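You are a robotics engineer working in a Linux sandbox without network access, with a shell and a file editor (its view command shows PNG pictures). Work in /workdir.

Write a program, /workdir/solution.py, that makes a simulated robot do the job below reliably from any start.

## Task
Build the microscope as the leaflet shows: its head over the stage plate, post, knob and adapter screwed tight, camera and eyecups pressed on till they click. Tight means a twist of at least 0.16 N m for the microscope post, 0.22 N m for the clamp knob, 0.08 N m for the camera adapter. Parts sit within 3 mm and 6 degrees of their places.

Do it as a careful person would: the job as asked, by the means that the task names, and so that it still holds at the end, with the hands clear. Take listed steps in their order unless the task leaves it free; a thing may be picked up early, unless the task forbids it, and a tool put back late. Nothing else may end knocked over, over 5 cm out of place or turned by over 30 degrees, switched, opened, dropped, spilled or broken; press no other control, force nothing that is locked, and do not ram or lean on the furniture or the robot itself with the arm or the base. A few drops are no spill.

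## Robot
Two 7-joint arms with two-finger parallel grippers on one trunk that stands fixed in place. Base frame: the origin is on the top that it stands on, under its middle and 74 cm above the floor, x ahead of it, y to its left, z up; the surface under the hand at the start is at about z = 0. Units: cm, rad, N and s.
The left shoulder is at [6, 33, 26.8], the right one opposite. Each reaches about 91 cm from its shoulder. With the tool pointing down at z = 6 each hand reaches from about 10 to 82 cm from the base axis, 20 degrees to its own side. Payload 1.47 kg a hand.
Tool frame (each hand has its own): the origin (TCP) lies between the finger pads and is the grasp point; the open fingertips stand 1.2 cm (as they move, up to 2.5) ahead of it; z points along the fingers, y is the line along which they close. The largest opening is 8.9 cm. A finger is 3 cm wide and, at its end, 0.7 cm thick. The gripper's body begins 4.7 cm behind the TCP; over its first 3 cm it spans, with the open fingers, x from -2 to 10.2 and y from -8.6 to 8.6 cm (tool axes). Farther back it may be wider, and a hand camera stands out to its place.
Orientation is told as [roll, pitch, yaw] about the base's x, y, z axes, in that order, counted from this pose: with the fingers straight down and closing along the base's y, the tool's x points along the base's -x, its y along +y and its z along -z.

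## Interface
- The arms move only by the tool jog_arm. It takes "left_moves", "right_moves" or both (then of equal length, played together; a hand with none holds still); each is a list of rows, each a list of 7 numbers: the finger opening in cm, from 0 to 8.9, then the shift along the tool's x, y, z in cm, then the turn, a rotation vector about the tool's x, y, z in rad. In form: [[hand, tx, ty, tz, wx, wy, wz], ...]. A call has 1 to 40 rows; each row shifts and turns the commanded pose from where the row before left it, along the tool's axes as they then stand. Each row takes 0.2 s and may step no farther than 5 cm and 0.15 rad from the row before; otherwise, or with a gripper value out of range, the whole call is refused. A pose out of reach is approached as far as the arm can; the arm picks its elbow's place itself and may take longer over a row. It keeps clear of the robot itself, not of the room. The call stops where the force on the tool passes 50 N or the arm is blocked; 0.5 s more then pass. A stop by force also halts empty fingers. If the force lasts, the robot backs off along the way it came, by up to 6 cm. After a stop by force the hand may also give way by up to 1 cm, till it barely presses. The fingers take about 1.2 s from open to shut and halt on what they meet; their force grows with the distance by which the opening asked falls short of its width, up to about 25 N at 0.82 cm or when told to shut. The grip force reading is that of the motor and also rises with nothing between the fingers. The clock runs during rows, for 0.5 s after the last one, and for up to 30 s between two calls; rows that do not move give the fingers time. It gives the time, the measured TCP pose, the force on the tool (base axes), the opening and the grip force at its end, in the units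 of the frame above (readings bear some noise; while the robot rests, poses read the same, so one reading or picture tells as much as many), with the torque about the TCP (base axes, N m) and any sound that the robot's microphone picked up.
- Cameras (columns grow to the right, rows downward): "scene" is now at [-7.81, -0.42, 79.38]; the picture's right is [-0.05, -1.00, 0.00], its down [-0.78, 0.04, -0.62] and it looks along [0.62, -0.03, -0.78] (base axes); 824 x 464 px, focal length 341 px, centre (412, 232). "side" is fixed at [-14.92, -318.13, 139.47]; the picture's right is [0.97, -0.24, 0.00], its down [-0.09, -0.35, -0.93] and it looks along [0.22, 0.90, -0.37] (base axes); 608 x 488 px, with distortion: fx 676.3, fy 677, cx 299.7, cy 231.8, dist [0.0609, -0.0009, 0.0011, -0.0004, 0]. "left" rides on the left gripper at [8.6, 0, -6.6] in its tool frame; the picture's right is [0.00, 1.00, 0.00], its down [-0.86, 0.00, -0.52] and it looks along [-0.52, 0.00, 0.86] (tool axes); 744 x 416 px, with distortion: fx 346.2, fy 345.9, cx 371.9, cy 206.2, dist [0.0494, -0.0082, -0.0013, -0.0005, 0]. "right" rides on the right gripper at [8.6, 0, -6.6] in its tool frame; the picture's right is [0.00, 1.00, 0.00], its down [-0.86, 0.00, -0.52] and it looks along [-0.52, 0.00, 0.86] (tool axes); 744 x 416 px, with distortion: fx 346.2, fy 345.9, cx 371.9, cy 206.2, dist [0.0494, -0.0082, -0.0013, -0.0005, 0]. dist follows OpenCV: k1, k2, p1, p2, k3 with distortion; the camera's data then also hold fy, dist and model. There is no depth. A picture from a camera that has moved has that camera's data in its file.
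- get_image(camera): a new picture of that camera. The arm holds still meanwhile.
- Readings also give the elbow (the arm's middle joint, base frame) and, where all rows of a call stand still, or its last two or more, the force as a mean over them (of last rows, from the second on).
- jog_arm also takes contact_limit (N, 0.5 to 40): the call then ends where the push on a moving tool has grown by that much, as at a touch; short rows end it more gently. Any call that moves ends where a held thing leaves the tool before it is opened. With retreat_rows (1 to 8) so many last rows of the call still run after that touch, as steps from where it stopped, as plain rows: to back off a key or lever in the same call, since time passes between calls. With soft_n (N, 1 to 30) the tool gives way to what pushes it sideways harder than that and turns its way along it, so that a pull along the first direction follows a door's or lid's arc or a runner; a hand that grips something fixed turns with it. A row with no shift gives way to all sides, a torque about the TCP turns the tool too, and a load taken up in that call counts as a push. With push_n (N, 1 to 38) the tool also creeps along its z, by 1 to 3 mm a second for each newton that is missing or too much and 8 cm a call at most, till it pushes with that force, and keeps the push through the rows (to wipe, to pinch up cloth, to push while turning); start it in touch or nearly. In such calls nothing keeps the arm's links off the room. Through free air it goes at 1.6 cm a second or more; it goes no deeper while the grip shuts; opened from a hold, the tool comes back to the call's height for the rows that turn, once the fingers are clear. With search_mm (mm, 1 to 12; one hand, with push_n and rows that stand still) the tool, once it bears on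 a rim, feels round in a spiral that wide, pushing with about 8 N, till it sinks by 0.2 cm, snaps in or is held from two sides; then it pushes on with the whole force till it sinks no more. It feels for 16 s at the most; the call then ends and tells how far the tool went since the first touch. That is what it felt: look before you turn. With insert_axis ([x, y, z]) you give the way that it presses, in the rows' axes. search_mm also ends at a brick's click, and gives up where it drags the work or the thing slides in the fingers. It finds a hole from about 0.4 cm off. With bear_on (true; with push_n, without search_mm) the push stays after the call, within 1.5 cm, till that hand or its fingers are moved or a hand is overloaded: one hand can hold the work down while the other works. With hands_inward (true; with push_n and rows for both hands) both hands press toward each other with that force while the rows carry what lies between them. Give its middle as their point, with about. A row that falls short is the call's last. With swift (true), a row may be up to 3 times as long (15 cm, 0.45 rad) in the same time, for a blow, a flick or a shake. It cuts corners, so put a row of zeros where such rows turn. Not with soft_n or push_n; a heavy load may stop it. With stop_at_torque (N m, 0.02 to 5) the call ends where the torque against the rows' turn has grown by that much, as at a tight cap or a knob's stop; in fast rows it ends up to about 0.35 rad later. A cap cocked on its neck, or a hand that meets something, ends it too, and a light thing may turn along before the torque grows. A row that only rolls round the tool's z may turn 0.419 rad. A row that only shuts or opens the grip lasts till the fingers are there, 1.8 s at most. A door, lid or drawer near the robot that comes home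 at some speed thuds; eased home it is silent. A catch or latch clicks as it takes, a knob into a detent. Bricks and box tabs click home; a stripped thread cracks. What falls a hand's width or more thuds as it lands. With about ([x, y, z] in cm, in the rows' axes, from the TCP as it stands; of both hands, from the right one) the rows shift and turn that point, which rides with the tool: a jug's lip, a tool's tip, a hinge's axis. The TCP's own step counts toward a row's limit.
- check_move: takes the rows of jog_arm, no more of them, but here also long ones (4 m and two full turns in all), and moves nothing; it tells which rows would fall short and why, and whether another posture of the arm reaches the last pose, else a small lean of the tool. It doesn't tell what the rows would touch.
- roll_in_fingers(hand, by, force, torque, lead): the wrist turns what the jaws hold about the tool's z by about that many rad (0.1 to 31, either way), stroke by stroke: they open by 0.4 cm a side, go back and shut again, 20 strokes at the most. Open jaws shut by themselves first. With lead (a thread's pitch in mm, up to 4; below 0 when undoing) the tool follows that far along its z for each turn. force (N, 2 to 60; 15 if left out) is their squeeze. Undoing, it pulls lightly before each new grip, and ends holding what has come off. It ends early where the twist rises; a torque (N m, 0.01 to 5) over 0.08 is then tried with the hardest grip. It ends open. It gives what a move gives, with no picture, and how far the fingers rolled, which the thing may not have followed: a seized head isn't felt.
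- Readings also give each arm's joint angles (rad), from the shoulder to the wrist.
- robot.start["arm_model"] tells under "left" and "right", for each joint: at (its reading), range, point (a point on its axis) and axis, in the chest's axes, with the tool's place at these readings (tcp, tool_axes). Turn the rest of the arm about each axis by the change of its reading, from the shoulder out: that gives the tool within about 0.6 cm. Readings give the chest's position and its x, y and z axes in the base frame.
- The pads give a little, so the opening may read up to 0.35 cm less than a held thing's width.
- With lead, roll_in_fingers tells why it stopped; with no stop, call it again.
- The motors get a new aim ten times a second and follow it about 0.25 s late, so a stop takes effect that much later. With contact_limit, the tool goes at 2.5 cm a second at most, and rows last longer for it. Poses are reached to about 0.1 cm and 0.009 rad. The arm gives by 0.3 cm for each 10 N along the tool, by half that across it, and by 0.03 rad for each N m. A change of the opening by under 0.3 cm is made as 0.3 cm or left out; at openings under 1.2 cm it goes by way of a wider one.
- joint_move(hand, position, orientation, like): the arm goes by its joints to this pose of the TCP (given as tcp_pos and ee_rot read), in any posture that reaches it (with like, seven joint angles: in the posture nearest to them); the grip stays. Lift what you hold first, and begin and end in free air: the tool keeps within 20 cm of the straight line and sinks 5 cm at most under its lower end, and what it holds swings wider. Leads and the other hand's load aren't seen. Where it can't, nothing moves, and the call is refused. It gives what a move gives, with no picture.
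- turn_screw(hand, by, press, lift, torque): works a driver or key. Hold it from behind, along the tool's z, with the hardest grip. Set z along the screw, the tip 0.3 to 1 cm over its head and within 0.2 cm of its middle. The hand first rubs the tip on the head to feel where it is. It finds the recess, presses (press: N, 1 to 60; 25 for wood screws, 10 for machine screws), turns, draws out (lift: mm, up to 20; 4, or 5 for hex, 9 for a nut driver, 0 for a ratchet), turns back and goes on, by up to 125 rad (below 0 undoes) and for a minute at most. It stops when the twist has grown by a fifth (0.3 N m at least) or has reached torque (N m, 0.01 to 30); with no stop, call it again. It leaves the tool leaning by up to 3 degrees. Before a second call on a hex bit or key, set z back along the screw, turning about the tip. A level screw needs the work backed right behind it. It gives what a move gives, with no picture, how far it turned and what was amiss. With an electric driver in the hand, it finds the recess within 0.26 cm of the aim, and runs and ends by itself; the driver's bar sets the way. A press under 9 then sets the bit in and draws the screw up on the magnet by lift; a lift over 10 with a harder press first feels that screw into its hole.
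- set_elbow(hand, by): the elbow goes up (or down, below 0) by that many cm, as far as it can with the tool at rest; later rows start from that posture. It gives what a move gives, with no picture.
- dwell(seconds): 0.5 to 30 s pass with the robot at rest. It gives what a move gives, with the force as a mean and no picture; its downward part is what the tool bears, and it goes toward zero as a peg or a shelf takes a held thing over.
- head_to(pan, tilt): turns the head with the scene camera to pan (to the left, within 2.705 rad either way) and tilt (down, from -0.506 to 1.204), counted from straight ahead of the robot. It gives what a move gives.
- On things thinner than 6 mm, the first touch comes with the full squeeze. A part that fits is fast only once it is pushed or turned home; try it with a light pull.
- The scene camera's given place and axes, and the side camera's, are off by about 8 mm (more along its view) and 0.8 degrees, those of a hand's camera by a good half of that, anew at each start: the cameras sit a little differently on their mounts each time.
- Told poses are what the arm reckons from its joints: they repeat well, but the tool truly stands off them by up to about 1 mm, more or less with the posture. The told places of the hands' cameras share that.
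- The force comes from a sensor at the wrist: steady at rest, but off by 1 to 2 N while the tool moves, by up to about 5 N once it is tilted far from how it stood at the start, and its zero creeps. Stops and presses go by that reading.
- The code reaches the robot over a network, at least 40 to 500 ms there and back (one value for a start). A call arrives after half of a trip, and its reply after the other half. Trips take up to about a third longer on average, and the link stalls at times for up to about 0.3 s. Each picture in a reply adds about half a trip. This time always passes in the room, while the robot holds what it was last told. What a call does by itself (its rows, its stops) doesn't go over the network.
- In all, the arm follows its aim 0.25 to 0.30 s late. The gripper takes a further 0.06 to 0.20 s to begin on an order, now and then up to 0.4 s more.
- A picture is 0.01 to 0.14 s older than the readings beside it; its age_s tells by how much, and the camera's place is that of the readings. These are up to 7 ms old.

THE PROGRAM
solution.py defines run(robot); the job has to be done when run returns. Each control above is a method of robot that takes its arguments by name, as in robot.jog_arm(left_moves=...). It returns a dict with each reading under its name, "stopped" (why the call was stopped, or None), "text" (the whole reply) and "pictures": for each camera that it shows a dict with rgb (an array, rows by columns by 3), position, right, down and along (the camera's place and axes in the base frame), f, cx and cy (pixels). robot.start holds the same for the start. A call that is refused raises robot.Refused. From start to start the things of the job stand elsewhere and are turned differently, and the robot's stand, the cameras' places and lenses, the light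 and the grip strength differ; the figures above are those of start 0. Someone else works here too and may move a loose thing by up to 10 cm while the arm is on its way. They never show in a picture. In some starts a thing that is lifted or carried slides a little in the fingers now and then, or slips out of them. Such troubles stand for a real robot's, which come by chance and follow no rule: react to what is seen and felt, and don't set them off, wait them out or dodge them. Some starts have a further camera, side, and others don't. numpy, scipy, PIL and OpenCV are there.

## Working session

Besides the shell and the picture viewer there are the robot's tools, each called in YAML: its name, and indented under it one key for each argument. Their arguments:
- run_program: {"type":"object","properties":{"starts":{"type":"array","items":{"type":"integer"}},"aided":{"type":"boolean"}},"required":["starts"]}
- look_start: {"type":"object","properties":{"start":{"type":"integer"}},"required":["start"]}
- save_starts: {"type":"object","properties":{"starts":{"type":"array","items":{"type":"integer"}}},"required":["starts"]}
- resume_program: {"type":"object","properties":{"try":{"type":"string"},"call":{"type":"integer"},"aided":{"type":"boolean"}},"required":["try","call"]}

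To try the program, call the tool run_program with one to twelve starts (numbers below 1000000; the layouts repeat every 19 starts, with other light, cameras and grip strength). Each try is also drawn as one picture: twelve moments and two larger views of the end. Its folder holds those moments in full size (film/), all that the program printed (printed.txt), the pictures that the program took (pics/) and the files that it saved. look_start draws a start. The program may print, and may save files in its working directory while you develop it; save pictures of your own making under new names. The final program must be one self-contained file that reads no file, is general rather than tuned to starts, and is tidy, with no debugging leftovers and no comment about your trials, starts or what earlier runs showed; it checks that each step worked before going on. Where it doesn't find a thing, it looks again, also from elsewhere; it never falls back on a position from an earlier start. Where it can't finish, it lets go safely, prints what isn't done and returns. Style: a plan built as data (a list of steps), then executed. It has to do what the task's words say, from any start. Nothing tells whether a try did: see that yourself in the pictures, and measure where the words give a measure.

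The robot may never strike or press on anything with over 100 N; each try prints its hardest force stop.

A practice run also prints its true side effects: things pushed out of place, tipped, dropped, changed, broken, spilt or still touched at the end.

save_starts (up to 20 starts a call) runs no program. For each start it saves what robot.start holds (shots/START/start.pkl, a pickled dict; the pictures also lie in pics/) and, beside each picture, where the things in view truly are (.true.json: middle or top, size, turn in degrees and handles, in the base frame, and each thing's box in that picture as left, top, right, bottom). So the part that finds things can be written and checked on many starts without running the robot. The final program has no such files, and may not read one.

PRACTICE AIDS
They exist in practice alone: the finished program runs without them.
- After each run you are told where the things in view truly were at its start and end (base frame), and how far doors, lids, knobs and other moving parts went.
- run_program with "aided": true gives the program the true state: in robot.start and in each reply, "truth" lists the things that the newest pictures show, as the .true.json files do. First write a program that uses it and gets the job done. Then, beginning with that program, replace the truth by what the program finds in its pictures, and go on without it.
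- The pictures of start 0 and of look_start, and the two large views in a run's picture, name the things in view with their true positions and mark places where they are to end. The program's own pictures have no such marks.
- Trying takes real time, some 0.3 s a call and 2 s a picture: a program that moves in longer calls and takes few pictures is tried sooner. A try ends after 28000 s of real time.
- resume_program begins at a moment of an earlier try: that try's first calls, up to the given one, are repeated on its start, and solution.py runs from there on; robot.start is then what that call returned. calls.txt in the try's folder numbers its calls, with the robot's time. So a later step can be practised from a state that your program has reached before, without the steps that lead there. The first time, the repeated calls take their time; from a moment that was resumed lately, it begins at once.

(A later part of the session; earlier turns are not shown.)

run_program:
  starts: [20,21,22,23,24,25,26,27,28,29,30,31]

```text
start 20: the program ran to its end; ended at 57 s after 34 calls; force stops 0; side effects: none; picture: runs/007_start20/film.png
truly, at the start (base frame, cm): stage plate middle [42.6, 41.4, 1.1], turned -178.0 degrees; spot lamp middle [70.0, -15.4, 0.8], turned -66.0 degrees; spot lamp middle [56.5, -11.7, 1.5], turned -142.0 degrees; spacer sleeve middle [60.3, -2.1, 6.2], turned -84.0 degrees; focus arm middle [45.9, -3.5, 3.7], turned 90.0 degrees; microscope head middle [43.9, -17.3, 6.6], turned 76.0 degrees; eyepiece middle [41.5, 31.5, 3.2], turned 90.0 degrees; eyepiece middle [48.0, 31.5, 3.2], turned 90.0 degrees; microscope post middle [51.3, 25.2, 2.4], turned 90.0 degrees; clamp knob middle [50.2, 52.4, 1.0], turned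 -83.0 degrees; eyecup middle [54.7, 31.5, 1.5], turned 90.0 degrees; eyecup middle [62.2, 32.2, 1.5], turned -11.0 degrees; camera adapter middle [60.7, 45.4, 2.3], turned -131.0 degrees; microscope camera middle [69.7, 23.0, 1.9], turned -49.0 degrees; microscope leaflet middle [21.7, 1.9, 13.3], turned 96.0 degrees; microscope base middle [51.5, 12.0, 2.2], turned 90.0 degrees
truly, at the end (base frame, cm): stage plate middle [42.6, 41.4, 1.1], turned -178.0 degrees; spot lamp middle [70.0, -15.4, 0.8], turned -66.0 degrees; spot lamp middle [56.5, -11.7, 1.5], turned -142.0 degrees; spacer sleeve middle [60.3, -2.1, 6.2], turned -84.0 degrees; focus arm middle [45.9, -3.5, 3.7], turned 90.0 degrees; microscope head middle [43.9, -17.3, 6.6], turned 76.0 degrees; eyepiece middle [41.5, 31.5, 3.2], turned 90.0 degrees; eyepiece middle [48.0, 31.5, 3.2], turned 90.0 degrees; microscope post middle [51.3, 25.2, 2.4], turned 90.0 degrees; clamp knob middle [50.2, 52.4, 1.0], turned -83.0 degrees; eyecup middle [54.7, 31.5, 1.5], turned 90.0 degrees; eyecup middle [62.2, 32.2, 1.5], turned -11.0 degrees; camera adapter middle [60.7, 45.4, 2.3], turned -131.0 degrees; microscope camera middle [69.7, 23.0, 1.9], turned -49.0 degrees; microscope base middle [51.5, 12.0, 2.2], turned 90.0 degrees; work tray middle [51.5, 12.0, 1.1], turned 90.0 degrees
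right [51.64 12.07  0.7 ] -0.0119 0.82 [-0.33 -0.01 -0.43] [0.13 0.08 0.14] [178.  169.  153.9] 15.0
left [51.49 11.91  0.71] 0.0124 0.78 [ 0.26 -0.22  0.5 ] [ 0.17 -0.27 -0.4 ] [168. 162. 151.] 46.2
t 56.5
calls 35 cpu 2

start 21: the program ran to its end; ended at 66 s after 33 calls; force stops 0; side effects: none; picture: runs/007_start21/film.png
truly, at the start (base frame, cm): stage plate middle [63.6, 40.8, 0.4], turned -37.0 degrees; spot lamp middle [68.2, -22.1, 0.8], turned 145.0 degrees; spot lamp middle [66.4, -12.6, 1.4], turned 153.0 degrees; spacer sleeve middle [61.5, -13.5, 6.2], turned 90.0 degrees; focus arm middle [45.9, -13.5, 3.7], turned 90.0 degrees; microscope head middle [44.0, -25.3, 6.6], turned -17.0 degrees; eyepiece middle [41.5, 21.5, 3.2], turned 90.0 degrees; eyepiece middle [48.0, 21.5, 3.2], turned 90.0 degrees; microscope post middle [51.3, 15.1, 2.4], turned 90.0 degrees; clamp knob middle [42.2, 37.4, 1.0], turned -158.0 degrees; eyecup middle [54.7, 21.5, 1.5], turned 90.0 degrees; eyecup middle [62.5, 21.0, 1.5], turned 121.0 degrees; camera adapter middle [59.6, 28.2, 2.6], turned 66.0 degrees; microscope camera middle [43.3, 27.9, 2.6], turned -70.0 degrees; microscope base middle [51.5, 2.0, 2.2], turned 90.0 degrees; work tray middle [51.5, 2.0, 1.1], turned 90.0 degrees
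truly, at the end (base frame, cm): stage plate middle [63.6, 40.8, 0.4], turned -37.0 degrees; spot lamp middle [68.2, -22.1, 0.8], turned 145.0 degrees; spot lamp middle [66.4, -12.6, 1.4], turned 153.0 degrees; spacer sleeve middle [61.5, -13.5, 6.2], turned 90.0 degrees; focus arm middle [45.9, -13.5, 3.7], turned 90.0 degrees; microscope head middle [44.0, -25.3, 6.6], turned -17.0 degrees; eyepiece middle [41.5, 21.5, 3.2], turned 90.0 degrees; eyepiece middle [48.0, 21.5, 3.2], turned 90.0 degrees; microscope post middle [51.3, 15.1, 2.4], turned 90.0 degrees; clamp knob middle [42.2, 37.4, 1.0], turned -158.0 degrees; eyecup middle [54.7, 21.5, 1.5], turned 90.0 degrees; eyecup middle [62.5, 21.0, 1.5], turned 121.0 degrees; camera adapter middle [59.6, 28.2, 2.6], turned 66.0 degrees; microscope camera middle [43.3, 27.9, 2.6], turned -70.0 degrees; microscope base middle [51.5, 2.0, 2.2], turned 90.0 degrees; work tray middle [51.5, 2.0, 1.1], turned 90.0 degrees
right [51.57  2.03  0.69] -0.0026 0.76 [ 0.15 -0.1  -0.63] [-0.56  0.02 -0.04] [190. 204. 199.] 17.3
left [51.45  2.02  0.7 ] -0.0018 0.76 [ 0.13  0.12 -0.28] [-0.16 -0.08 -0.07] [208. 214. 203.] 51.5
t 65.1
calls 34 cpu 2

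start 22: the program ran to its end; ended at 63 s after 34 calls; force stops 0; side effects: none; picture: runs/007_start22/film.png
truly, at the start (base frame, cm): stage plate middle [29.9, 30.9, 0.4], turned 142.0 degrees; spot lamp middle [54.2, -29.8, 1.6], turned 82.0 degrees; spot lamp middle [70.1, -20.8, 0.8], turned 1.0 degrees; spacer sleeve middle [61.2, -14.5, 6.2], turned 48.0 degrees; focus arm middle [45.9, -13.5, 3.7], turned 90.0 degrees; microscope head middle [41.7, -26.6, 6.6], turned 4.0 degrees; eyepiece middle [41.5, 21.5, 3.2], turned 90.0 degrees; eyepiece middle [48.0, 21.5, 3.2], turned 90.0 degrees; microscope post middle [51.3, 15.1, 2.4], turned 90.0 degrees; clamp knob middle [70.4, 19.9, 1.0], turned 26.0 degrees; eyecup middle [53.3, 21.5, 1.5], turned 86.0 degrees; eyecup middle [61.5, 21.5, 1.5], turned 90.0 degrees; camera adapter middle [47.0, 38.3, 1.9], turned -86.0 degrees; microscope camera middle [70.3, -2.3, 1.9], turned -92.0 degrees; microscope leaflet middle [21.1, -6.8, 13.3], turned 88.0 degrees; microscope base middle [51.5, 2.0, 2.2], turned 90.0 degrees
truly, at the end (base frame, cm): stage plate middle [29.9, 30.9, 0.4], turned 142.0 degrees; spot lamp middle [54.2, -29.8, 1.6], turned 82.0 degrees; spot lamp middle [70.1, -20.8, 0.8], turned 1.0 degrees; spacer sleeve middle [61.2, -14.5, 6.2], turned 48.0 degrees; focus arm middle [45.9, -13.5, 3.7], turned 90.0 degrees; microscope head middle [41.7, -26.6, 6.6], turned 4.0 degrees; eyepiece middle [41.5, 21.5, 3.2], turned 90.0 degrees; eyepiece middle [48.0, 21.5, 3.2], turned 90.0 degrees; microscope post middle [51.3, 15.1, 2.4], turned 90.0 degrees; clamp knob middle [70.4, 19.9, 1.0], turned 26.0 degrees; eyecup middle [53.3, 21.5, 1.5], turned 86.0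 degrees; eyecup middle [61.5, 21.5, 1.5], turned 90.0 degrees; camera adapter middle [47.0, 38.3, 1.9], turned -86.0 degrees; microscope camera middle [70.3, -2.3, 1.9], turned -92.0 degrees; microscope base middle [51.5, 2.0, 2.2], turned 90.0 degrees; work tray middle [51.5, 2.0, 1.1], turned 90.0 degrees
right [51.63  2.02  0.7 ] 0.0085 0.83 [0.18 0.12 0.05] [-0.04  0.37 -0.22] [229.  221.  206.9] 17.5
left [51.5   1.83  0.7 ] 0.0002 0.82 [0.04 0.1  0.  ] [0.54 0.02 0.04] [207. 191. 168.] 50.6
t 62.5
calls 35 cpu 2

start 23: the program ran to its end; ended at 57 s after 33 calls; force stops 0; side effects: none; picture: runs/007_start23/film.png
truly, at the start (base frame, cm): stage plate middle [45.2, 32.5, 1.1], turned 130.0 degrees; spot lamp middle [56.4, -23.5, 1.5], turned -53.0 degrees; spot lamp middle [65.9, -3.7, 1.5], turned -39.0 degrees; spacer sleeve middle [60.6, -13.8, 6.2], turned 102.0 degrees; focus arm middle [45.9, -13.5, 3.7], turned 90.0 degrees; microscope head middle [45.2, -24.2, 6.6], turned 90.0 degrees; eyepiece middle [41.5, 21.5, 3.2], turned 90.0 degrees; eyepiece middle [48.0, 21.5, 3.2], turned 90.0 degrees; microscope post middle [51.3, 15.2, 2.4], turned 90.0 degrees; clamp knob middle [67.1, 22.1, 1.4], turned 10.0 degrees; eyecup middle [54.7, 21.5, 1.5], turned 90.0 degrees; eyecup middle [61.5, 21.5, 1.5], turned 90.0 degrees; camera adapter middle [68.8, 13.1, 1.9], turned -106.0 degrees; microscope camera middle [53.1, 35.4, 2.3], turned -84.0 degrees; microscope leaflet middle [20.7, 3.4, 13.3], turned 82.0 degrees; microscope base middle [51.5, 2.0, 2.2], turned 90.0 degrees
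truly, at the end (base frame, cm): stage plate middle [45.2, 32.5, 1.1], turned 130.0 degrees; spot lamp middle [56.4, -23.5, 1.5], turned -53.0 degrees; spot lamp middle [65.9, -3.7, 1.5], turned -39.0 degrees; spacer sleeve middle [60.6, -13.8, 6.2], turned 102.0 degrees; focus arm middle [45.9, -13.5, 3.7], turned 90.0 degrees; microscope head middle [45.2, -24.2, 6.6], turned 90.0 degrees; eyepiece middle [41.5, 21.5, 3.2], turned 90.0 degrees; eyepiece middle [48.0, 21.5, 3.2], turned 90.0 degrees; microscope post middle [51.3, 15.2, 2.4], turned 90.0 degrees; clamp knob middle [67.1, 22.1, 1.4], turned 10.0 degrees; eyecup middle [54.7, 21.5, 1.5], turned 90.0 degrees; eyecup middle [61.5, 21.5, 1.5], turned 90.0 degrees; camera adapter middle [68.8, 13.1, 1.9], turned -106.0 degrees; microscope camera middle [53.1, 35.4, 2.3], turned -84.0 degrees; microscope base middle [51.5, 2.0, 2.2], turned 90.0 degrees; work tray middle [51.5, 2.0, 1.1], turned 90.0 degrees
right [51.33  2.05  0.72] -0.0084 0.81 [-0.29 -0.44  1.02] [ 0.24 -0.37  0.32] [186.  180.  165.9] 15.2
left [51.5   2.02  0.71] 0.002 0.81 [ 0.28 -0.05  0.64] [-0.09 -0.01 -0.12] [184. 177. 162.] 45.2
t 56.8
calls 34 cpu 2

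start 24: the program ran to its end; ended at 60 s after 34 calls; force stops 0; side effects: none; picture: runs/007_start24/film.png
truly, at the start (base frame, cm): stage plate middle [39.9, 20.4, 1.1], turned -103.0 degrees; spot lamp middle [62.9, -23.4, 1.5], turned 15.0 degrees; spot lamp middle [67.0, -29.8, 1.2], turned 105.0 degrees; spacer sleeve middle [57.8, -22.1, 6.2], turned -29.0 degrees; focus arm middle [45.9, -23.5, 3.7], turned 90.0 degrees; microscope head middle [39.1, -37.5, 6.6], turned -87.0 degrees; eyepiece middle [39.7, 12.3, 3.2], turned 140.0 degrees; eyepiece middle [48.0, 11.5, 3.2], turned 90.0 degrees; microscope post middle [51.2, 5.2, 2.4], turned 90.0 degrees; clamp knob middle [51.5, 31.1, 1.0], turned -125.0 degrees; eyecup middle [54.7, 11.5, 1.5], turned 90.0 degrees; eyecup middle [61.5, 11.5, 1.5], turned 90.0 degrees; camera adapter middle [68.8, -7.0, 1.9], turned 100.0 degrees; microscope camera middle [60.1, 25.0, 2.4], turned -21.0 degrees; microscope base middle [51.5, -8.0, 2.2], turned 90.0 degrees; work tray middle [51.5, -8.0, 1.1], turned 90.0 degrees
truly, at the end (base frame, cm): stage plate middle [39.9, 20.4, 1.1], turned -103.0 degrees; spot lamp middle [62.9, -23.4, 1.5], turned 15.0 degrees; spot lamp middle [67.0, -29.8, 1.2], turned 105.0 degrees; spacer sleeve middle [57.8, -22.1, 6.2], turned -29.0 degrees; focus arm middle [45.9, -23.5, 3.7], turned 90.0 degrees; microscope head middle [39.1, -37.5, 6.6], turned -87.0 degrees; eyepiece middle [39.7, 12.3, 3.2], turned 140.0 degrees; eyepiece middle [48.0, 11.5, 3.2], turned 90.0 degrees; microscope post middle [51.2, 5.2, 2.4], turned 90.0 degrees; clamp knob middle [51.5, 31.1, 1.0], turned -125.0 degrees; eyecup middle [54.7, 11.5, 1.5], turned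 90.0 degrees; eyecup middle [61.5, 11.5, 1.5], turned 90.0 degrees; camera adapter middle [68.8, -7.0, 1.9], turned 100.0 degrees; microscope camera middle [60.1, 25.0, 2.4], turned -21.0 degrees; microscope base middle [51.5, -8.0, 2.2], turned 90.0 degrees; work tray middle [51.5, -8.0, 1.1], turned 90.0 degrees
right [51.62 -8.03  0.68] -0.008 0.77 [ 0.08 -0.05 -1.03] [-0.2  -0.17 -0.11] [213.9 220.  224. ] 17.0
left [51.41 -8.    0.71] 0.0027 0.72 [-0.14  0.49  0.56] [ 0.17 -0.13  0.03] [204. 209. 214.] 43.7
t 59.4
calls 35 cpu 2

start 25: the program ran to its end; ended at 57 s after 34 calls; force stops 0; side effects: none; picture: runs/007_start25/film.png
truly, at the start (base frame, cm): stage plate middle [36.4, 35.7, 0.8], turned -66.0 degrees; spot lamp middle [65.3, -16.3, 1.5], turned -21.0 degrees; spot lamp middle [66.6, 3.8, 1.3], turned -59.0 degrees; spacer sleeve middle [61.5, -13.5, 6.2], turned 90.0 degrees; focus arm middle [45.9, -13.5, 3.7], turned 90.0 degrees; microscope head middle [50.4, -25.9, 6.6], turned -18.0 degrees; eyepiece middle [41.5, 21.5, 3.2], turned 90.0 degrees; eyepiece middle [48.0, 21.5, 3.2], turned 90.0 degrees; microscope post middle [51.2, 15.2, 2.4], turned 90.0 degrees; clamp knob middle [65.4, 38.6, 1.0], turned -1.0 degrees; eyecup middle [54.5, 22.8, 1.5], turned -133.0 degrees; eyecup middle [61.5, 21.5, 1.5], turned 90.0 degrees; camera adapter middle [69.7, 24.8, 1.9], turned 149.0 degrees; microscope camera middle [53.0, 33.2, 2.6], turned -1.0 degrees; microscope base middle [51.5, 2.0, 2.2], turned 90.0 degrees; work tray middle [51.5, 2.0, 1.1], turned 90.0 degrees
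truly, at the end (base frame, cm): stage plate middle [36.4, 35.7, 0.8], turned -66.0 degrees; spot lamp middle [65.3, -16.3, 1.5], turned -21.0 degrees; spot lamp middle [66.6, 3.8, 1.3], turned -59.0 degrees; spacer sleeve middle [61.5, -13.5, 6.2], turned 90.0 degrees; focus arm middle [45.9, -13.5, 3.7], turned 90.0 degrees; microscope head middle [50.4, -25.9, 6.6], turned -18.0 degrees; eyepiece middle [41.5, 21.5, 3.2], turned 90.0 degrees; eyepiece middle [48.0, 21.5, 3.2], turned 90.0 degrees; microscope post middle [51.2, 15.2, 2.4], turned 90.0 degrees; clamp knob middle [65.4, 38.6, 1.0], turned -1.0 degrees; eyecup middle [54.5, 22.8, 1.5], turned -133.0 degrees; eyecup middle [61.5, 21.5, 1.5], turned 90.0 degrees; camera adapter middle [69.7, 24.8, 1.9], turned 149.0 degrees; microscope camera middle [53.0, 33.2, 2.6], turned -1.0 degrees; microscope base middle [51.5, 2.0, 2.2], turned 90.0 degrees; work tray middle [51.5, 2.0, 1.1], turned 90.0 degrees
right [51.5   2.11  0.69] 0.0029 0.8 [-0.3  -0.09 -0.45] [ 0.08 -0.11  0.15] [142. 144. 144.] 14.7
left [51.54  1.94  0.71] -0.0009 0.8 [ 0.4  -0.28  0.48] [ 0.11 -0.09 -0.07] [188. 191. 194.] 43.2
t 57.2
calls 35 cpu 2

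start 26: the program ran to its end; ended at 56 s after 34 calls; force stops 0; side effects: none; picture: runs/007_start26/film.png
truly, at the start (base frame, cm): stage plate middle [47.3, 37.9, 0.4], turned -98.0 degrees; spot lamp middle [63.4, -21.3, 1.5], turned 102.0 degrees; spot lamp middle [69.4, -1.5, 0.8], turned -135.0 degrees; spacer sleeve middle [62.7, -10.9, 6.2], turned -154.0 degrees; focus arm middle [45.9, -13.5, 3.7], turned 90.0 degrees; microscope head middle [41.2, -27.5, 6.6], turned 158.0 degrees; eyepiece middle [41.5, 21.5, 3.2], turned 90.0 degrees; eyepiece middle [48.0, 21.5, 3.2], turned 90.0 degrees; microscope post middle [51.3, 15.1, 2.4], turned 90.0 degrees; clamp knob middle [57.2, 35.0, 1.4], turned -129.0 degrees; eyecup middle [54.7, 21.5, 1.5], turned 90.0 degrees; eyecup middle [63.0, 20.5, 1.5], turned -145.0 degrees; camera adapter middle [69.4, 14.4, 1.9], turned 167.0 degrees; microscope camera middle [67.5, 33.2, 2.3], turned -13.0 degrees; microscope leaflet middle [21.0, -2.6, 13.3], turned 93.0 degrees; microscope base middle [51.5, 2.0, 2.2], turned 90.0 degrees
truly, at the end (base frame, cm): stage plate middle [47.3, 37.9, 0.4], turned -98.0 degrees; spot lamp middle [63.4, -21.3, 1.5], turned 102.0 degrees; spot lamp middle [69.4, -1.5, 0.8], turned -135.0 degrees; spacer sleeve middle [62.7, -10.9, 6.2], turned -154.0 degrees; focus arm middle [45.9, -13.5, 3.7], turned 90.0 degrees; microscope head middle [41.2, -27.5, 6.6], turned 158.0 degrees; eyepiece middle [41.5, 21.5, 3.2], turned 90.0 degrees; eyepiece middle [48.0, 21.5, 3.2], turned 90.0 degrees; microscope post middle [51.3, 15.1, 2.4], turned 90.0 degrees; clamp knob middle [57.2, 35.0, 1.4], turned -129.0 degrees; eyecup middle [54.7, 21.5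, 1.5], turned 90.0 degrees; eyecup middle [63.0, 20.5, 1.5], turned -145.0 degrees; camera adapter middle [69.4, 14.4, 1.9], turned 167.0 degrees; microscope camera middle [67.5, 33.2, 2.3], turned -13.0 degrees; microscope base middle [51.5, 2.0, 2.2], turned 90.0 degrees; work tray middle [51.5, 2.0, 1.1], turned 90.0 degrees
right [51.65  1.91  0.69] -0.006 0.79 [-0.35 -0.63 -1.07] [0.06 0.2  0.11] [177. 173. 159.] 16.6
left [51.42  2.02  0.72] 0.0066 0.8 [-0.03 -0.18  1.17] [-0.02  0.02 -0.02] [184. 187. 176.] 46.0
t 56.1
calls 35 cpu 2

start 27: the program ran to its end; ended at 74 s after 34 calls; force stops 0; side effects: none; picture: runs/007_start27/film.png
truly, at the start (base frame, cm): stage plate middle [52.1, 19.9, 1.1], turned -20.0 degrees; spot lamp middle [59.9, -34.3, 1.5], turned -35.0 degrees; spot lamp middle [70.0, -37.5, 0.8], turned 152.0 degrees; spacer sleeve middle [58.3, -21.7, 6.2], turned 92.0 degrees; focus arm middle [45.9, -23.5, 3.7], turned 90.0 degrees; microscope head middle [42.5, -39.9, 6.6], turned 5.0 degrees; eyepiece middle [42.7, 10.2, 3.2], turned -34.0 degrees; eyepiece middle [48.0, 11.5, 3.2], turned 90.0 degrees; microscope post middle [51.3, 5.1, 2.4], turned 90.0 degrees; clamp knob middle [44.4, 25.7, 1.3], turned 175.0 degrees; eyecup middle [54.7, 11.5, 1.5], turned 90.0 degrees; eyecup middle [61.5, 11.5, 1.5], turned 90.0 degrees; camera adapter middle [65.9, -9.4, 2.6], turned 90.0 degrees; microscope camera middle [65.9, 20.9, 2.6], turned 25.0 degrees; microscope leaflet middle [21.3, -6.0, 13.3], turned 93.0 degrees; microscope base middle [51.5, -8.0, 2.2], turned 90.0 degrees
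truly, at the end (base frame, cm): stage plate middle [52.1, 19.9, 1.1], turned -20.0 degrees; spot lamp middle [59.9, -34.3, 1.5], turned -35.0 degrees; spot lamp middle [70.0, -37.5, 0.8], turned 152.0 degrees; spacer sleeve middle [58.3, -21.7, 6.2], turned 92.0 degrees; focus arm middle [45.9, -23.5, 3.7], turned 90.0 degrees; microscope head middle [42.5, -39.9, 6.6], turned 5.0 degrees; eyepiece middle [42.7, 10.2, 3.2], turned -34.0 degrees; eyepiece middle [48.0, 11.5, 3.2], turned 90.0 degrees; microscope post middle [51.3, 5.1, 2.4], turned 90.0 degrees; clamp knob middle [44.4, 25.7, 1.3], turned 175.0 degrees; eyecup middle [54.7, 11.5, 1.5], turned 90.0 degrees; eyecup middle [61.5, 11.5, 1.5], turned 90.0 degrees; camera adapter middle [65.9, -9.4, 2.6], turned 90.0 degrees; microscope camera middle [65.9, 20.9, 2.6], turned 25.0 degrees; microscope base middle [51.5, -8.0, 2.2], turned 90.0 degrees; work tray middle [51.5, -8.0, 1.1], turned 90.0 degrees
right [51.62 -8.08  0.68] -0.0052 0.79 [-0.37  0.08 -0.98] [-0.4  -0.48  0.25] [212. 224. 220.] 19.5
left [51.39 -8.06  0.69] -0.006 0.79 [-0.15  0.43 -0.63] [-0.33 -0.48  0.2 ] [207.  209.  202.9] 52.3
t 72.9
calls 35 cpu 2

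start 28: the program ran to its end; ended at 61 s after 34 calls; force stops 0; side effects: none; picture: runs/007_start28/film.png
truly, at the start (base frame, cm): stage plate middle [33.1, 35.8, 0.8], turned -29.0 degrees; spot lamp middle [62.3, -3.3, 1.2], turned 86.0 degrees; spot lamp middle [62.2, -24.5, 1.3], turned -37.0 degrees; spacer sleeve middle [56.3, -15.8, 6.2], turned 87.0 degrees; focus arm middle [40.9, -13.5, 3.7], turned 90.0 degrees; microscope head middle [40.2, -24.2, 6.6], turned 90.0 degrees; eyepiece middle [36.5, 21.5, 3.2], turned 90.0 degrees; eyepiece middle [42.7, 20.2, 3.2], turned -42.0 degrees; microscope post middle [46.3, 15.1, 2.4], turned 90.0 degrees; clamp knob middle [64.9, 7.5, 1.0], turned 138.0 degrees; eyecup middle [49.7, 21.5, 1.5], turned 90.0 degrees; eyecup middle [56.5, 21.5, 1.5], turned 90.0 degrees; camera adapter middle [54.6, 40.2, 1.9], turned 163.0 degrees; microscope camera middle [37.3, 26.9, 2.6], turned 17.0 degrees; microscope base middle [46.5, 2.0, 2.2], turned 90.0 degrees; work tray middle [46.5, 2.0, 1.1], turned 90.0 degrees
truly, at the end (base frame, cm): stage plate middle [33.1, 35.8, 0.8], turned -29.0 degrees; spot lamp middle [62.3, -3.3, 1.2], turned 86.0 degrees; spot lamp middle [62.2, -24.5, 1.3], turned -37.0 degrees; spacer sleeve middle [56.3, -15.8, 6.2], turned 87.0 degrees; focus arm middle [40.9, -13.5, 3.7], turned 90.0 degrees; microscope head middle [40.2, -24.2, 6.6], turned 90.0 degrees; eyepiece middle [36.5, 21.5, 3.2], turned 90.0 degrees; eyepiece middle [42.7, 20.2, 3.2], turned -42.0 degrees; microscope post middle [46.3, 15.1, 2.4], turned 90.0 degrees; clamp knob middle [64.9, 7.5, 1.0], turned 138.0 degrees; eyecup middle [49.7, 21.5, 1.5], turned 90.0 degrees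; eyecup middle [56.5, 21.5, 1.5], turned 90.0 degrees; camera adapter middle [54.6, 40.2, 1.9], turned 163.0 degrees; microscope camera middle [37.3, 26.9, 2.6], turned 17.0 degrees; microscope base middle [46.5, 2.0, 2.2], turned 90.0 degrees; work tray middle [46.5, 2.0, 1.1], turned 90.0 degrees
right [46.35  1.82  0.7 ] -0.0083 0.82 [ 0.05 -0.44  0.08] [-0.16  0.02  0.28] [226.9 218.  207. ] 15.8
left [46.43  2.    0.7 ] -0.0029 0.78 [0.06 0.06 0.19] [-0.15  0.18  0.01] [208. 205. 200.] 43.6
t 61.0
calls 35 cpu 2

start 29: the program ran to its end; ended at 65 s after 35 calls; force stops 0; side effects: none; picture: runs/007_start29/film.png
truly, at the start (base frame, cm): stage plate middle [35.6, 31.1, 0.9], turned -60.0 degrees; spot lamp middle [57.4, -28.9, 1.4], turned 161.0 degrees; spot lamp middle [67.3, -30.4, 1.2], turned 64.0 degrees; spacer sleeve middle [58.7, -11.9, 6.2], turned -166.0 degrees; focus arm middle [45.9, -13.5, 3.7], turned 90.0 degrees; microscope head middle [43.5, -25.0, 6.6], turned -168.0 degrees; eyepiece middle [41.5, 21.5, 3.2], turned 90.0 degrees; eyepiece middle [48.0, 21.5, 3.2], turned 90.0 degrees; microscope post middle [51.3, 15.1, 2.4], turned 90.0 degrees; clamp knob middle [68.3, 11.0, 1.0], turned -57.0 degrees; eyecup middle [54.7, 21.5, 1.5], turned 90.0 degrees; eyecup middle [61.5, 21.5, 1.5], turned 90.0 degrees; camera adapter middle [68.8, 3.1, 1.9], turned 107.0 degrees; microscope camera middle [52.3, 34.9, 2.4], turned -150.0 degrees; microscope base middle [51.5, 2.0, 2.2], turned 90.0 degrees; work tray middle [51.5, 2.0, 1.1], turned 90.0 degrees
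truly, at the end (base frame, cm): stage plate middle [35.6, 31.1, 0.9], turned -60.0 degrees; spot lamp middle [57.4, -28.9, 1.4], turned 161.0 degrees; spot lamp middle [67.3, -30.4, 1.2], turned 64.0 degrees; spacer sleeve middle [58.7, -11.9, 6.2], turned -166.0 degrees; focus arm middle [45.9, -13.5, 3.7], turned 90.0 degrees; microscope head middle [43.5, -25.0, 6.6], turned -168.0 degrees; eyepiece middle [41.5, 21.5, 3.2], turned 90.0 degrees; eyepiece middle [48.0, 21.5, 3.2], turned 90.0 degrees; microscope post middle [51.3, 15.1, 2.4], turned 90.0 degrees; clamp knob middle [68.3, 11.0, 1.0], turned -57.0 degrees; eyecup middle [54.7, 21.5, 1.5], turned 90.0 degrees; eyecup middle [61.5, 21.5, 1.5], turned 90.0 degrees; camera adapter middle [68.8, 3.1, 1.9], turned 107.0 degrees; microscope camera middle [52.3, 34.9, 2.4], turned -150.0 degrees; microscope base middle [51.5, 2.0, 2.2], turned 90.0 degrees; work tray middle [51.5, 2.0, 1.1], turned 90.0 degrees
right [51.59  1.89  0.7 ] -0.0004 0.81 [-0.14 -0.29 -0.12] [-0.18 -0.07  0.  ] [190. 181. 167.] 17.8
left [51.44  1.98  0.7 ] 0.0043 0.78 [ 0.1   0.04 -0.13] [ 0.33 -0.04 -0.01] [205. 202. 194.] 49.2
t 65.0
calls 36 cpu 2

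start 30: the program ran to its end; ended at 66 s after 34 calls; force stops 0; side effects: none; picture: runs/007_start30/film.png
truly, at the start (base frame, cm): stage plate middle [32.5, 24.2, 0.4], turned -92.0 degrees; spot lamp middle [66.2, -12.0, 1.3], turned -138.0 degrees; spot lamp middle [67.5, -16.1, 1.4], turned -159.0 degrees; spacer sleeve middle [57.8, -11.1, 6.2], turned -18.0 degrees; focus arm middle [45.9, -13.5, 3.7], turned 90.0 degrees; microscope head middle [45.5, -25.4, 6.6], turned 174.0 degrees; eyepiece middle [41.5, 21.5, 3.2], turned 90.0 degrees; eyepiece middle [48.0, 21.5, 3.2], turned 90.0 degrees; microscope post middle [51.3, 15.2, 2.4], turned 90.0 degrees; clamp knob middle [61.3, 34.7, 1.5], turned 13.0 degrees; eyecup middle [54.7, 21.5, 1.5], turned 90.0 degrees; eyecup middle [60.5, 20.1, 1.5], turned -88.0 degrees; camera adapter middle [66.9, 12.1, 2.4], turned -60.0 degrees; microscope camera middle [50.0, 35.6, 2.3], turned -63.0 degrees; microscope base middle [51.5, 2.0, 2.2], turned 90.0 degrees; work tray middle [51.5, 2.0, 1.1], turned 90.0 degrees
truly, at the end (base frame, cm): stage plate middle [32.5, 24.2, 0.4], turned -92.0 degrees; spot lamp middle [66.2, -12.0, 1.3], turned -138.0 degrees; spot lamp middle [67.5, -16.1, 1.4], turned -159.0 degrees; spacer sleeve middle [57.8, -11.1, 6.2], turned -18.0 degrees; focus arm middle [45.9, -13.5, 3.7], turned 90.0 degrees; microscope head middle [45.5, -25.4, 6.6], turned 174.0 degrees; eyepiece middle [41.5, 21.5, 3.2], turned 90.0 degrees; eyepiece middle [48.0, 21.5, 3.2], turned 90.0 degrees; microscope post middle [51.3, 15.2, 2.4], turned 90.0 degrees; clamp knob middle [61.3, 34.7, 1.5], turned 13.0 degrees; eyecup middle [54.7, 21.5, 1.5], turned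 90.0 degrees; eyecup middle [60.5, 20.1, 1.5], turned -88.0 degrees; camera adapter middle [66.9, 12.1, 2.4], turned -60.0 degrees; microscope camera middle [50.0, 35.6, 2.3], turned -63.0 degrees; microscope base middle [51.5, 2.0, 2.2], turned 90.0 degrees; work tray middle [51.5, 2.0, 1.1], turned 90.0 degrees
right [51.39  1.89  0.69] -0.0087 0.8 [-0.27 -0.49 -0.65] [ 0.51 -0.78  0.1 ] [210. 209. 199.] 17.9
left [51.53  2.1   0.7 ] -0.002 0.81 [ 0.23 -0.36 -0.17] [ 0.25  0.2  -0.03] [195. 187. 176.] 52.4
t 65.2
calls 35 cpu 2

start 31: the program ran to its end; ended at 0 s after 0 calls; force stops 0; side effects: none; picture: runs/007_start31/film.png
truly, at the start (base frame, cm): stage plate middle [50.8, 30.8, 0.8], turned 73.0 degrees; spot lamp middle [53.1, -29.0, 1.5], turned -57.0 degrees; spot lamp middle [67.5, -32.6, 1.4], turned -123.0 degrees; spacer sleeve middle [57.8, -16.8, 6.2], turned -39.0 degrees; focus arm middle [45.9, -18.5, 3.7], turned 90.0 degrees; microscope head middle [39.2, -32.5, 6.6], turned 151.0 degrees; eyepiece middle [41.5, 16.5, 3.2], turned 90.0 degrees; eyepiece middle [48.0, 16.5, 3.2], turned 90.0 degrees; microscope post middle [51.2, 10.2, 2.4], turned 90.0 degrees; clamp knob middle [55.2, 23.5, 1.7], turned 73.0 degrees; eyecup middle [54.7, 16.5, 1.5], turned 90.0 degrees; eyecup middle [61.5, 16.5, 1.5], turned 90.0 degrees; camera adapter middle [37.8, 22.9, 2.6], turned 51.0 degrees; microscope camera middle [69.9, 22.7, 1.9], turned -156.0 degrees; microscope leaflet middle [20.1, -0.4, 13.3], turned 80.0 degrees; microscope base middle [51.5, -3.0, 2.2], turned 90.0 degrees
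truly, at the end (base frame, cm): stage plate middle [50.8, 30.8, 0.8], turned 73.0 degrees; spot lamp middle [53.1, -29.0, 1.5], turned -57.0 degrees; spot lamp middle [67.5, -32.6, 1.4], turned -123.0 degrees; spacer sleeve middle [57.8, -16.8, 6.2], turned -39.0 degrees; focus arm middle [45.9, -18.5, 3.7], turned 90.0 degrees; microscope head middle [39.2, -32.5, 6.6], turned 151.0 degrees; eyepiece middle [41.5, 16.5, 3.2], turned 90.0 degrees; eyepiece middle [48.0, 16.5, 3.2], turned 90.0 degrees; microscope post middle [51.2, 10.2, 2.4], turned 90.0 degrees; clamp knob middle [55.2, 23.5, 1.7], turned 73.0 degrees; eyecup middle [54.7, 16.5, 1.5], turned 90.0 degrees; eyecup middle [61.5, 16.5, 1.5], turned 90.0 degrees; camera adapter middle [37.8, 22.9, 2.6], turned 51.0 degrees; microscope camera middle [69.9, 22.7, 1.9], turned -156.0 degrees; microscope leaflet middle [20.1, -0.4, 13.3], turned 80.0 degrees; microscope base middle [51.5, -3.0, 2.2], turned 90.0 degrees
Traceback (most recent call last):
  File "solution.py", line 1024, in run
    try: _run(r)
         ~~~~^^^
  File "solution.py", line 992, in run
    bench.park(bench.other(hand))
    ~~~~~~~~~~^^^^^^^^^^^^^^^^^^^
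  File "solution.py", line 922, in park
    raise Trouble(f'the {hand.side} hand finds no way aside')
<run_path>.Trouble: the left hand finds no way aside
calls 1 cpu 4
```

run_program:
  starts: [32,33,34,35,36,37]

```text
start 32: the program ran to its end; ended at 53 s after 33 calls; force stops 0; side effects: none; picture: runs/008_start32/film.png
truly, at the start (base frame, cm): stage plate middle [37.9, 24.4, 1.0], turned 114.0 degrees; spot lamp middle [57.6, -34.5, 1.5], turned -174.0 degrees; spot lamp middle [67.6, -7.0, 0.8], turned 144.0 degrees; spacer sleeve middle [57.7, -23.8, 6.2], turned -125.0 degrees; focus arm middle [45.9, -23.5, 3.7], turned 90.0 degrees; microscope head middle [47.1, -36.5, 6.6], turned 90.0 degrees; eyepiece middle [42.4, 11.9, 3.2], turned 35.0 degrees; eyepiece middle [48.0, 11.5, 3.2], turned 90.0 degrees; microscope post middle [51.3, 5.1, 2.4], turned 90.0 degrees; clamp knob middle [50.8, 28.7, 1.0], turned 145.0 degrees; eyecup middle [54.7, 11.5, 1.5], turned 90.0 degrees; eyecup middle [61.5, 11.5, 1.5], turned 90.0 degrees; camera adapter middle [68.9, 16.0, 1.9], turned -141.0 degrees; microscope camera middle [61.0, 23.8, 2.6], turned 111.0 degrees; microscope leaflet middle [22.0, -1.2, 13.3], turned 92.0 degrees; microscope base middle [51.5, -8.0, 2.2], turned 90.0 degrees
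truly, at the end (base frame, cm): stage plate middle [37.9, 24.4, 1.0], turned 114.0 degrees; spot lamp middle [57.6, -34.5, 1.5], turned -174.0 degrees; spot lamp middle [67.6, -7.0, 0.8], turned 144.0 degrees; spacer sleeve middle [57.7, -23.8, 6.2], turned -125.0 degrees; focus arm middle [45.9, -23.5, 3.7], turned 90.0 degrees; microscope head middle [47.1, -36.5, 6.6], turned 90.0 degrees; eyepiece middle [42.4, 11.9, 3.2], turned 35.0 degrees; eyepiece middle [48.0, 11.5, 3.2], turned 90.0 degrees; microscope post middle [51.3, 5.1, 2.4], turned 90.0 degrees; clamp knob middle [50.8, 28.7, 1.0], turned 145.0 degrees; eyecup middle [54.7, 11.5, 1.5], turned 90.0 degrees; eyecup middle [61.5, 11.5, 1.5], turned 90.0 degrees; camera adapter middle [68.9, 16.0, 1.9], turned -141.0 degrees; microscope camera middle [61.0, 23.8, 2.6], turned 111.0 degrees; microscope base middle [51.5, -8.0, 2.2], turned 90.0 degrees; work tray middle [51.5, -8.0, 1.1], turned 90.0 degrees
right [51.51 -7.84  0.7 ] -0.0046 0.76 [-0.15  0.29  0.09] [-0.33  0.15  0.09] [227.9 223.  213. ] 14.2
left [51.57 -8.09  0.7 ] -0.0001 0.81 [ 0.18 -0.08  0.1 ] [ 0.22 -0.32 -0.15] [255. 255. 255.] 38.7
t 53.2
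calls 34 cpu 2

start 33: the program ran to its end; ended at 73 s after 35 calls; force stops 0; side effects: none; picture: runs/008_start33/film.png
truly, at the start (base frame, cm): stage plate middle [39.4, 33.7, 1.1], turned -28.0 degrees; spot lamp middle [37.4, -26.2, 1.5], turned 141.0 degrees; spot lamp middle [71.2, 7.8, 0.9], turned 133.0 degrees; spacer sleeve middle [59.2, -11.5, 6.2], turned -170.0 degrees; focus arm middle [45.9, -13.5, 3.7], turned 90.0 degrees; microscope head middle [47.1, -30.3, 6.6], turned 37.0 degrees; eyepiece middle [41.5, 21.5, 3.2], turned 90.0 degrees; eyepiece middle [48.0, 21.5, 3.2], turned 90.0 degrees; microscope post middle [51.3, 15.1, 2.4], turned 90.0 degrees; clamp knob middle [68.3, 20.3, 1.0], turned 106.0 degrees; eyecup middle [54.4, 20.1, 1.5], turned -172.0 degrees; eyecup middle [61.5, 21.5, 1.5], turned 90.0 degrees; camera adapter middle [54.3, 40.8, 1.9], turned -60.0 degrees; microscope camera middle [68.6, 29.5, 1.9], turned -161.0 degrees; microscope leaflet middle [20.3, 2.7, 13.3], turned 79.0 degrees; microscope base middle [51.5, 2.0, 2.2], turned 90.0 degrees
truly, at the end (base frame, cm): stage plate middle [39.4, 33.7, 1.1], turned -28.0 degrees; spot lamp middle [37.4, -26.2, 1.5], turned 141.0 degrees; spot lamp middle [71.2, 7.8, 0.9], turned 133.0 degrees; spacer sleeve middle [59.2, -11.5, 6.2], turned -170.0 degrees; focus arm middle [45.9, -13.5, 3.7], turned 90.0 degrees; microscope head middle [47.1, -30.3, 6.6], turned 37.0 degrees; eyepiece middle [41.5, 21.5, 3.2], turned 90.0 degrees; eyepiece middle [48.0, 21.5, 3.2], turned 90.0 degrees; microscope post middle [51.3, 15.1, 2.4], turned 90.0 degrees; clamp knob middle [68.3, 20.3, 1.0], turned 106.0 degrees; eyecup middle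 [54.4, 20.1, 1.5], turned -172.0 degrees; eyecup middle [61.5, 21.5, 1.5], turned 90.0 degrees; camera adapter middle [54.3, 40.8, 1.9], turned -60.0 degrees; microscope camera middle [68.6, 29.5, 1.9], turned -161.0 degrees; microscope base middle [51.5, 2.0, 2.2], turned 90.0 degrees; work tray middle [51.5, 2.0, 1.1], turned 90.0 degrees
right [51.68  1.92  0.71] -0.0043 0.8 [-0.4  -0.22  0.86] [-0.01  0.23  0.12] [155. 167. 163.] 18.3
left [51.43  1.95  0.7 ] -0.0026 0.81 [ 0.31  0.06 -0.22] [-0.09 -0.05 -0.12] [163.9 160.  152. ] 54.4
t 71.9
calls 36 cpu 2

start 34: the program ran to its end; ended at 57 s after 34 calls; force stops 0; side effects: none; picture: runs/008_start34/film.png
truly, at the start (base frame, cm): stage plate middle [24.8, 35.3, 0.4], turned -130.0 degrees; spot lamp middle [65.4, -6.8, 0.8], turned -157.0 degrees; spot lamp middle [28.3, -25.5, 0.8], turned -26.0 degrees; spacer sleeve middle [52.0, -13.5, 6.2], turned -1.0 degrees; focus arm middle [40.9, -13.5, 3.7], turned 90.0 degrees; microscope head middle [40.2, -24.2, 6.6], turned 90.0 degrees; eyepiece middle [36.5, 21.5, 3.2], turned 90.0 degrees; eyepiece middle [43.0, 21.5, 3.2], turned 90.0 degrees; microscope post middle [46.3, 15.1, 2.4], turned 90.0 degrees; clamp knob middle [38.7, 36.6, 1.0], turned 136.0 degrees; eyecup middle [49.7, 21.5, 1.5], turned 90.0 degrees; eyecup middle [56.5, 21.5, 1.5], turned 90.0 degrees; camera adapter middle [62.0, 27.1, 2.4], turned -56.0 degrees; microscope camera middle [64.1, 17.6, 1.9], turned -9.0 degrees; microscope base middle [46.5, 2.0, 2.2], turned 90.0 degrees; work tray middle [46.5, 2.0, 1.1], turned 90.0 degrees
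truly, at the end (base frame, cm): stage plate middle [24.8, 35.3, 0.4], turned -130.0 degrees; spot lamp middle [65.4, -6.8, 0.8], turned -157.0 degrees; spot lamp middle [28.3, -25.5, 0.8], turned -26.0 degrees; spacer sleeve middle [52.0, -13.5, 6.2], turned -1.0 degrees; focus arm middle [40.9, -13.5, 3.7], turned 90.0 degrees; microscope head middle [40.2, -24.2, 6.6], turned 90.0 degrees; eyepiece middle [36.5, 21.5, 3.2], turned 90.0 degrees; eyepiece middle [43.0, 21.5, 3.2], turned 90.0 degrees; microscope post middle [46.3, 15.1, 2.4], turned 90.0 degrees; clamp knob middle [38.7, 36.6, 1.0], turned 136.0 degrees; eyecup middle [49.7, 21.5, 1.5], turned 90.0 degrees; eyecup middle [56.5, 21.5, 1.5], turned 90.0 degrees; camera adapter middle [62.0, 27.1, 2.4], turned -56.0 degrees; microscope camera middle [64.1, 17.6, 1.9], turned -9.0 degrees; microscope base middle [46.5, 2.0, 2.2], turned 90.0 degrees; work tray middle [46.5, 2.0, 1.1], turned 90.0 degrees
right [46.5   1.76  0.7 ] -0.0077 0.81 [0.06 0.06 0.14] [-0.04 -0.01  0.23] [207.9 205.9 192.9] 14.6
left [46.39  2.08  0.68] -0.0038 0.8 [-0.09  0.3  -1.11] [ 0.21 -0.05 -0.11] [222.  212.  194.9] 40.9
t 56.5
calls 35 cpu 2

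start 35: the program ran to its end; ended at 66 s after 36 calls; force stops 0; side effects: none; picture: runs/008_start35/film.png
truly, at the start (base frame, cm): stage plate middle [32.0, 29.9, 0.4], turned -40.0 degrees; spot lamp middle [70.5, -6.2, 0.8], turned 166.0 degrees; spot lamp middle [66.1, 9.0, 1.5], turned 137.0 degrees; spacer sleeve middle [61.5, -13.5, 6.2], turned 90.0 degrees; focus arm middle [45.9, -13.5, 3.7], turned 90.0 degrees; microscope head middle [41.6, -25.5, 6.6], turned -175.0 degrees; eyepiece middle [39.6, 20.9, 3.2], turned 82.0 degrees; eyepiece middle [48.0, 21.5, 3.2], turned 90.0 degrees; microscope post middle [51.3, 15.2, 2.4], turned 90.0 degrees; clamp knob middle [60.3, 40.2, 1.0], turned 92.0 degrees; eyecup middle [54.7, 21.5, 1.5], turned 90.0 degrees; eyecup middle [63.2, 22.0, 1.5], turned 59.0 degrees; camera adapter middle [70.0, 22.2, 1.9], turned -15.0 degrees; microscope camera middle [49.3, 38.8, 1.9], turned -163.0 degrees; microscope leaflet middle [20.2, -4.5, 13.3], turned 95.0 degrees; microscope base middle [51.5, 2.0, 2.2], turned 90.0 degrees
truly, at the end (base frame, cm): stage plate middle [32.0, 29.9, 0.4], turned -40.0 degrees; spot lamp middle [70.5, -6.2, 0.8], turned 166.0 degrees; spot lamp middle [66.1, 9.0, 1.5], turned 137.0 degrees; spacer sleeve middle [61.5, -13.5, 6.2], turned 90.0 degrees; focus arm middle [45.9, -13.5, 3.7], turned 90.0 degrees; microscope head middle [41.6, -25.5, 6.6], turned -175.0 degrees; eyepiece middle [39.6, 20.9, 3.2], turned 82.0 degrees; eyepiece middle [48.0, 21.5, 3.2], turned 90.0 degrees; microscope post middle [51.3, 15.2, 2.4], turned 90.0 degrees; clamp knob middle [60.3, 40.2, 1.0], turned 92.0 degrees; eyecup middle [54.7, 21.5, 1.5], turned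 90.0 degrees; eyecup middle [63.2, 22.0, 1.5], turned 59.0 degrees; camera adapter middle [70.0, 22.2, 1.9], turned -15.0 degrees; microscope camera middle [49.3, 38.8, 1.9], turned -163.0 degrees; microscope base middle [51.5, 2.0, 2.2], turned 90.0 degrees; work tray middle [51.5, 2.0, 1.1], turned 90.0 degrees
right [51.5   2.18  0.69] 0.0065 0.83 [-0.07 -0.38 -0.65] [ 0.11 -0.35 -0.05] [218. 200. 175.] 22.4
left [51.49  1.96  0.69] -0.0093 0.82 [ 0.04 -0.11 -0.44] [-0.34 -0.58  0.09] [237. 224. 200.] 51.7
t 65.0
calls 37 cpu 2

start 36: the program ran to its end; ended at 64 s after 35 calls; force stops 0; side effects: none; picture: runs/008_start36/film.png
truly, at the start (base frame, cm): stage plate middle [48.2, 22.7, 1.1], turned 168.0 degrees; spot lamp middle [69.3, -26.7, 1.1], turned 94.0 degrees; spot lamp middle [59.1, -31.8, 1.5], turned 175.0 degrees; spacer sleeve middle [55.8, -23.5, 6.2], turned 1.0 degrees; focus arm middle [45.9, -23.5, 3.7], turned 90.0 degrees; microscope head middle [39.7, -39.7, 6.6], turned 52.0 degrees; eyepiece middle [41.5, 11.5, 3.2], turned 90.0 degrees; eyepiece middle [48.0, 11.5, 3.2], turned 90.0 degrees; microscope post middle [51.3, 5.1, 2.4], turned 90.0 degrees; clamp knob middle [69.9, -7.6, 1.0], turned 166.0 degrees; eyecup middle [54.0, 10.9, 1.5], turned 99.0 degrees; eyecup middle [61.5, 11.5, 1.5], turned 90.0 degrees; camera adapter middle [54.9, 21.8, 2.6], turned -84.0 degrees; microscope camera middle [64.5, 19.9, 2.6], turned -22.0 degrees; microscope base middle [51.5, -8.0, 2.2], turned 90.0 degrees; microscope leaflet middle [22.4, -0.7, 13.3], turned 99.0 degrees
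truly, at the end (base frame, cm): stage plate middle [48.2, 22.7, 1.1], turned 168.0 degrees; spot lamp middle [69.3, -26.7, 1.1], turned 94.0 degrees; spot lamp middle [59.1, -31.8, 1.5], turned 175.0 degrees; spacer sleeve middle [55.8, -23.5, 6.2], turned 1.0 degrees; focus arm middle [45.9, -23.5, 3.7], turned 90.0 degrees; microscope head middle [39.7, -39.7, 6.6], turned 52.0 degrees; eyepiece middle [41.5, 11.5, 3.2], turned 90.0 degrees; eyepiece middle [48.0, 11.5, 3.2], turned 90.0 degrees; microscope post middle [51.3, 5.1, 2.4], turned 90.0 degrees; clamp knob middle [69.9, -7.6, 1.0], turned 166.0 degrees; eyecup middle [54.0, 10.9, 1.5], turned 99.0 degrees; eyecup middle [61.5, 11.5, 1.5], turned 90.0 degrees; camera adapter middle [54.9, 21.8, 2.6], turned -84.0 degrees; microscope camera middle [64.5, 19.9, 2.6], turned -22.0 degrees; microscope base middle [51.5, -8.0, 2.2], turned 90.0 degrees; work tray middle [51.5, -8.0, 1.1], turned 90.0 degrees
right [51.62 -7.93  0.7 ] 0.0036 0.81 [0.06 0.15 0.22] [0.24 0.2  0.11] [207. 201. 189.] 18.8
left [51.48 -8.08  0.71] -0.0081 0.81 [ 0.67 -0.02  0.66] [ 0.21 -0.08  0.08] [207.  191.  179.9] 47.3
t 63.9
calls 36 cpu 2

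start 37: the program ran to its end; ended at 67 s after 33 calls; force stops 0; side effects: none; picture: runs/008_start37/film.png
truly, at the start (base frame, cm): stage plate middle [40.2, 19.9, 1.1], turned 106.0 degrees; spot lamp middle [71.1, -17.8, 0.8], turned 92.0 degrees; spot lamp middle [69.7, -2.1, 0.8], turned -56.0 degrees; spacer sleeve middle [58.2, -22.6, 6.2], turned 88.0 degrees; focus arm middle [45.9, -23.5, 3.7], turned 90.0 degrees; microscope head middle [43.1, -37.8, 6.6], turned -20.0 degrees; eyepiece middle [41.5, 11.5, 3.2], turned 90.0 degrees; eyepiece middle [48.0, 11.5, 3.2], turned 90.0 degrees; microscope post middle [51.3, 5.1, 2.4], turned 90.0 degrees; clamp knob middle [60.4, 19.1, 1.7], turned 142.0 degrees; eyecup middle [54.7, 11.5, 1.5], turned 90.0 degrees; eyecup middle [61.5, 11.5, 1.5], turned 90.0 degrees; camera adapter middle [56.6, 29.9, 1.9], turned 168.0 degrees; microscope camera middle [70.3, 15.1, 1.9], turned 120.0 degrees; microscope base middle [51.5, -8.0, 2.2], turned 90.0 degrees; work tray middle [51.5, -8.0, 1.1], turned 90.0 degrees
truly, at the end (base frame, cm): stage plate middle [40.2, 19.9, 1.1], turned 106.0 degrees; spot lamp middle [71.1, -17.8, 0.8], turned 92.0 degrees; spot lamp middle [69.7, -2.1, 0.8], turned -56.0 degrees; spacer sleeve middle [58.2, -22.6, 6.2], turned 88.0 degrees; focus arm middle [45.9, -23.5, 3.7], turned 90.0 degrees; microscope head middle [43.1, -37.8, 6.6], turned -20.0 degrees; eyepiece middle [41.5, 11.5, 3.2], turned 90.0 degrees; eyepiece middle [48.0, 11.5, 3.2], turned 90.0 degrees; microscope post middle [51.3, 5.1, 2.4], turned 90.0 degrees; clamp knob middle [60.4, 19.1, 1.7], turned 142.0 degrees; eyecup middle [54.7, 11.5, 1.5], turned 90.0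 degrees; eyecup middle [61.5, 11.5, 1.5], turned 90.0 degrees; camera adapter middle [56.6, 29.9, 1.9], turned 168.0 degrees; microscope camera middle [70.3, 15.1, 1.9], turned 120.0 degrees; microscope base middle [51.5, -8.0, 2.2], turned 90.0 degrees; work tray middle [51.5, -8.0, 1.1], turned 90.0 degrees
right [51.31 -8.21  0.69] 0.0003 0.8 [ 0.06  0.38 -0.51] [ 0.53 -0.12 -0.02] [166. 167. 162.] 17.2
left [51.5  -7.98  0.7 ] 0.0024 0.78 [ 0.07 -0.1  -0.13] [-0.07  0.08 -0.01] [219. 223. 213.] 48.0
t 65.9
calls 34 cpu 2
```

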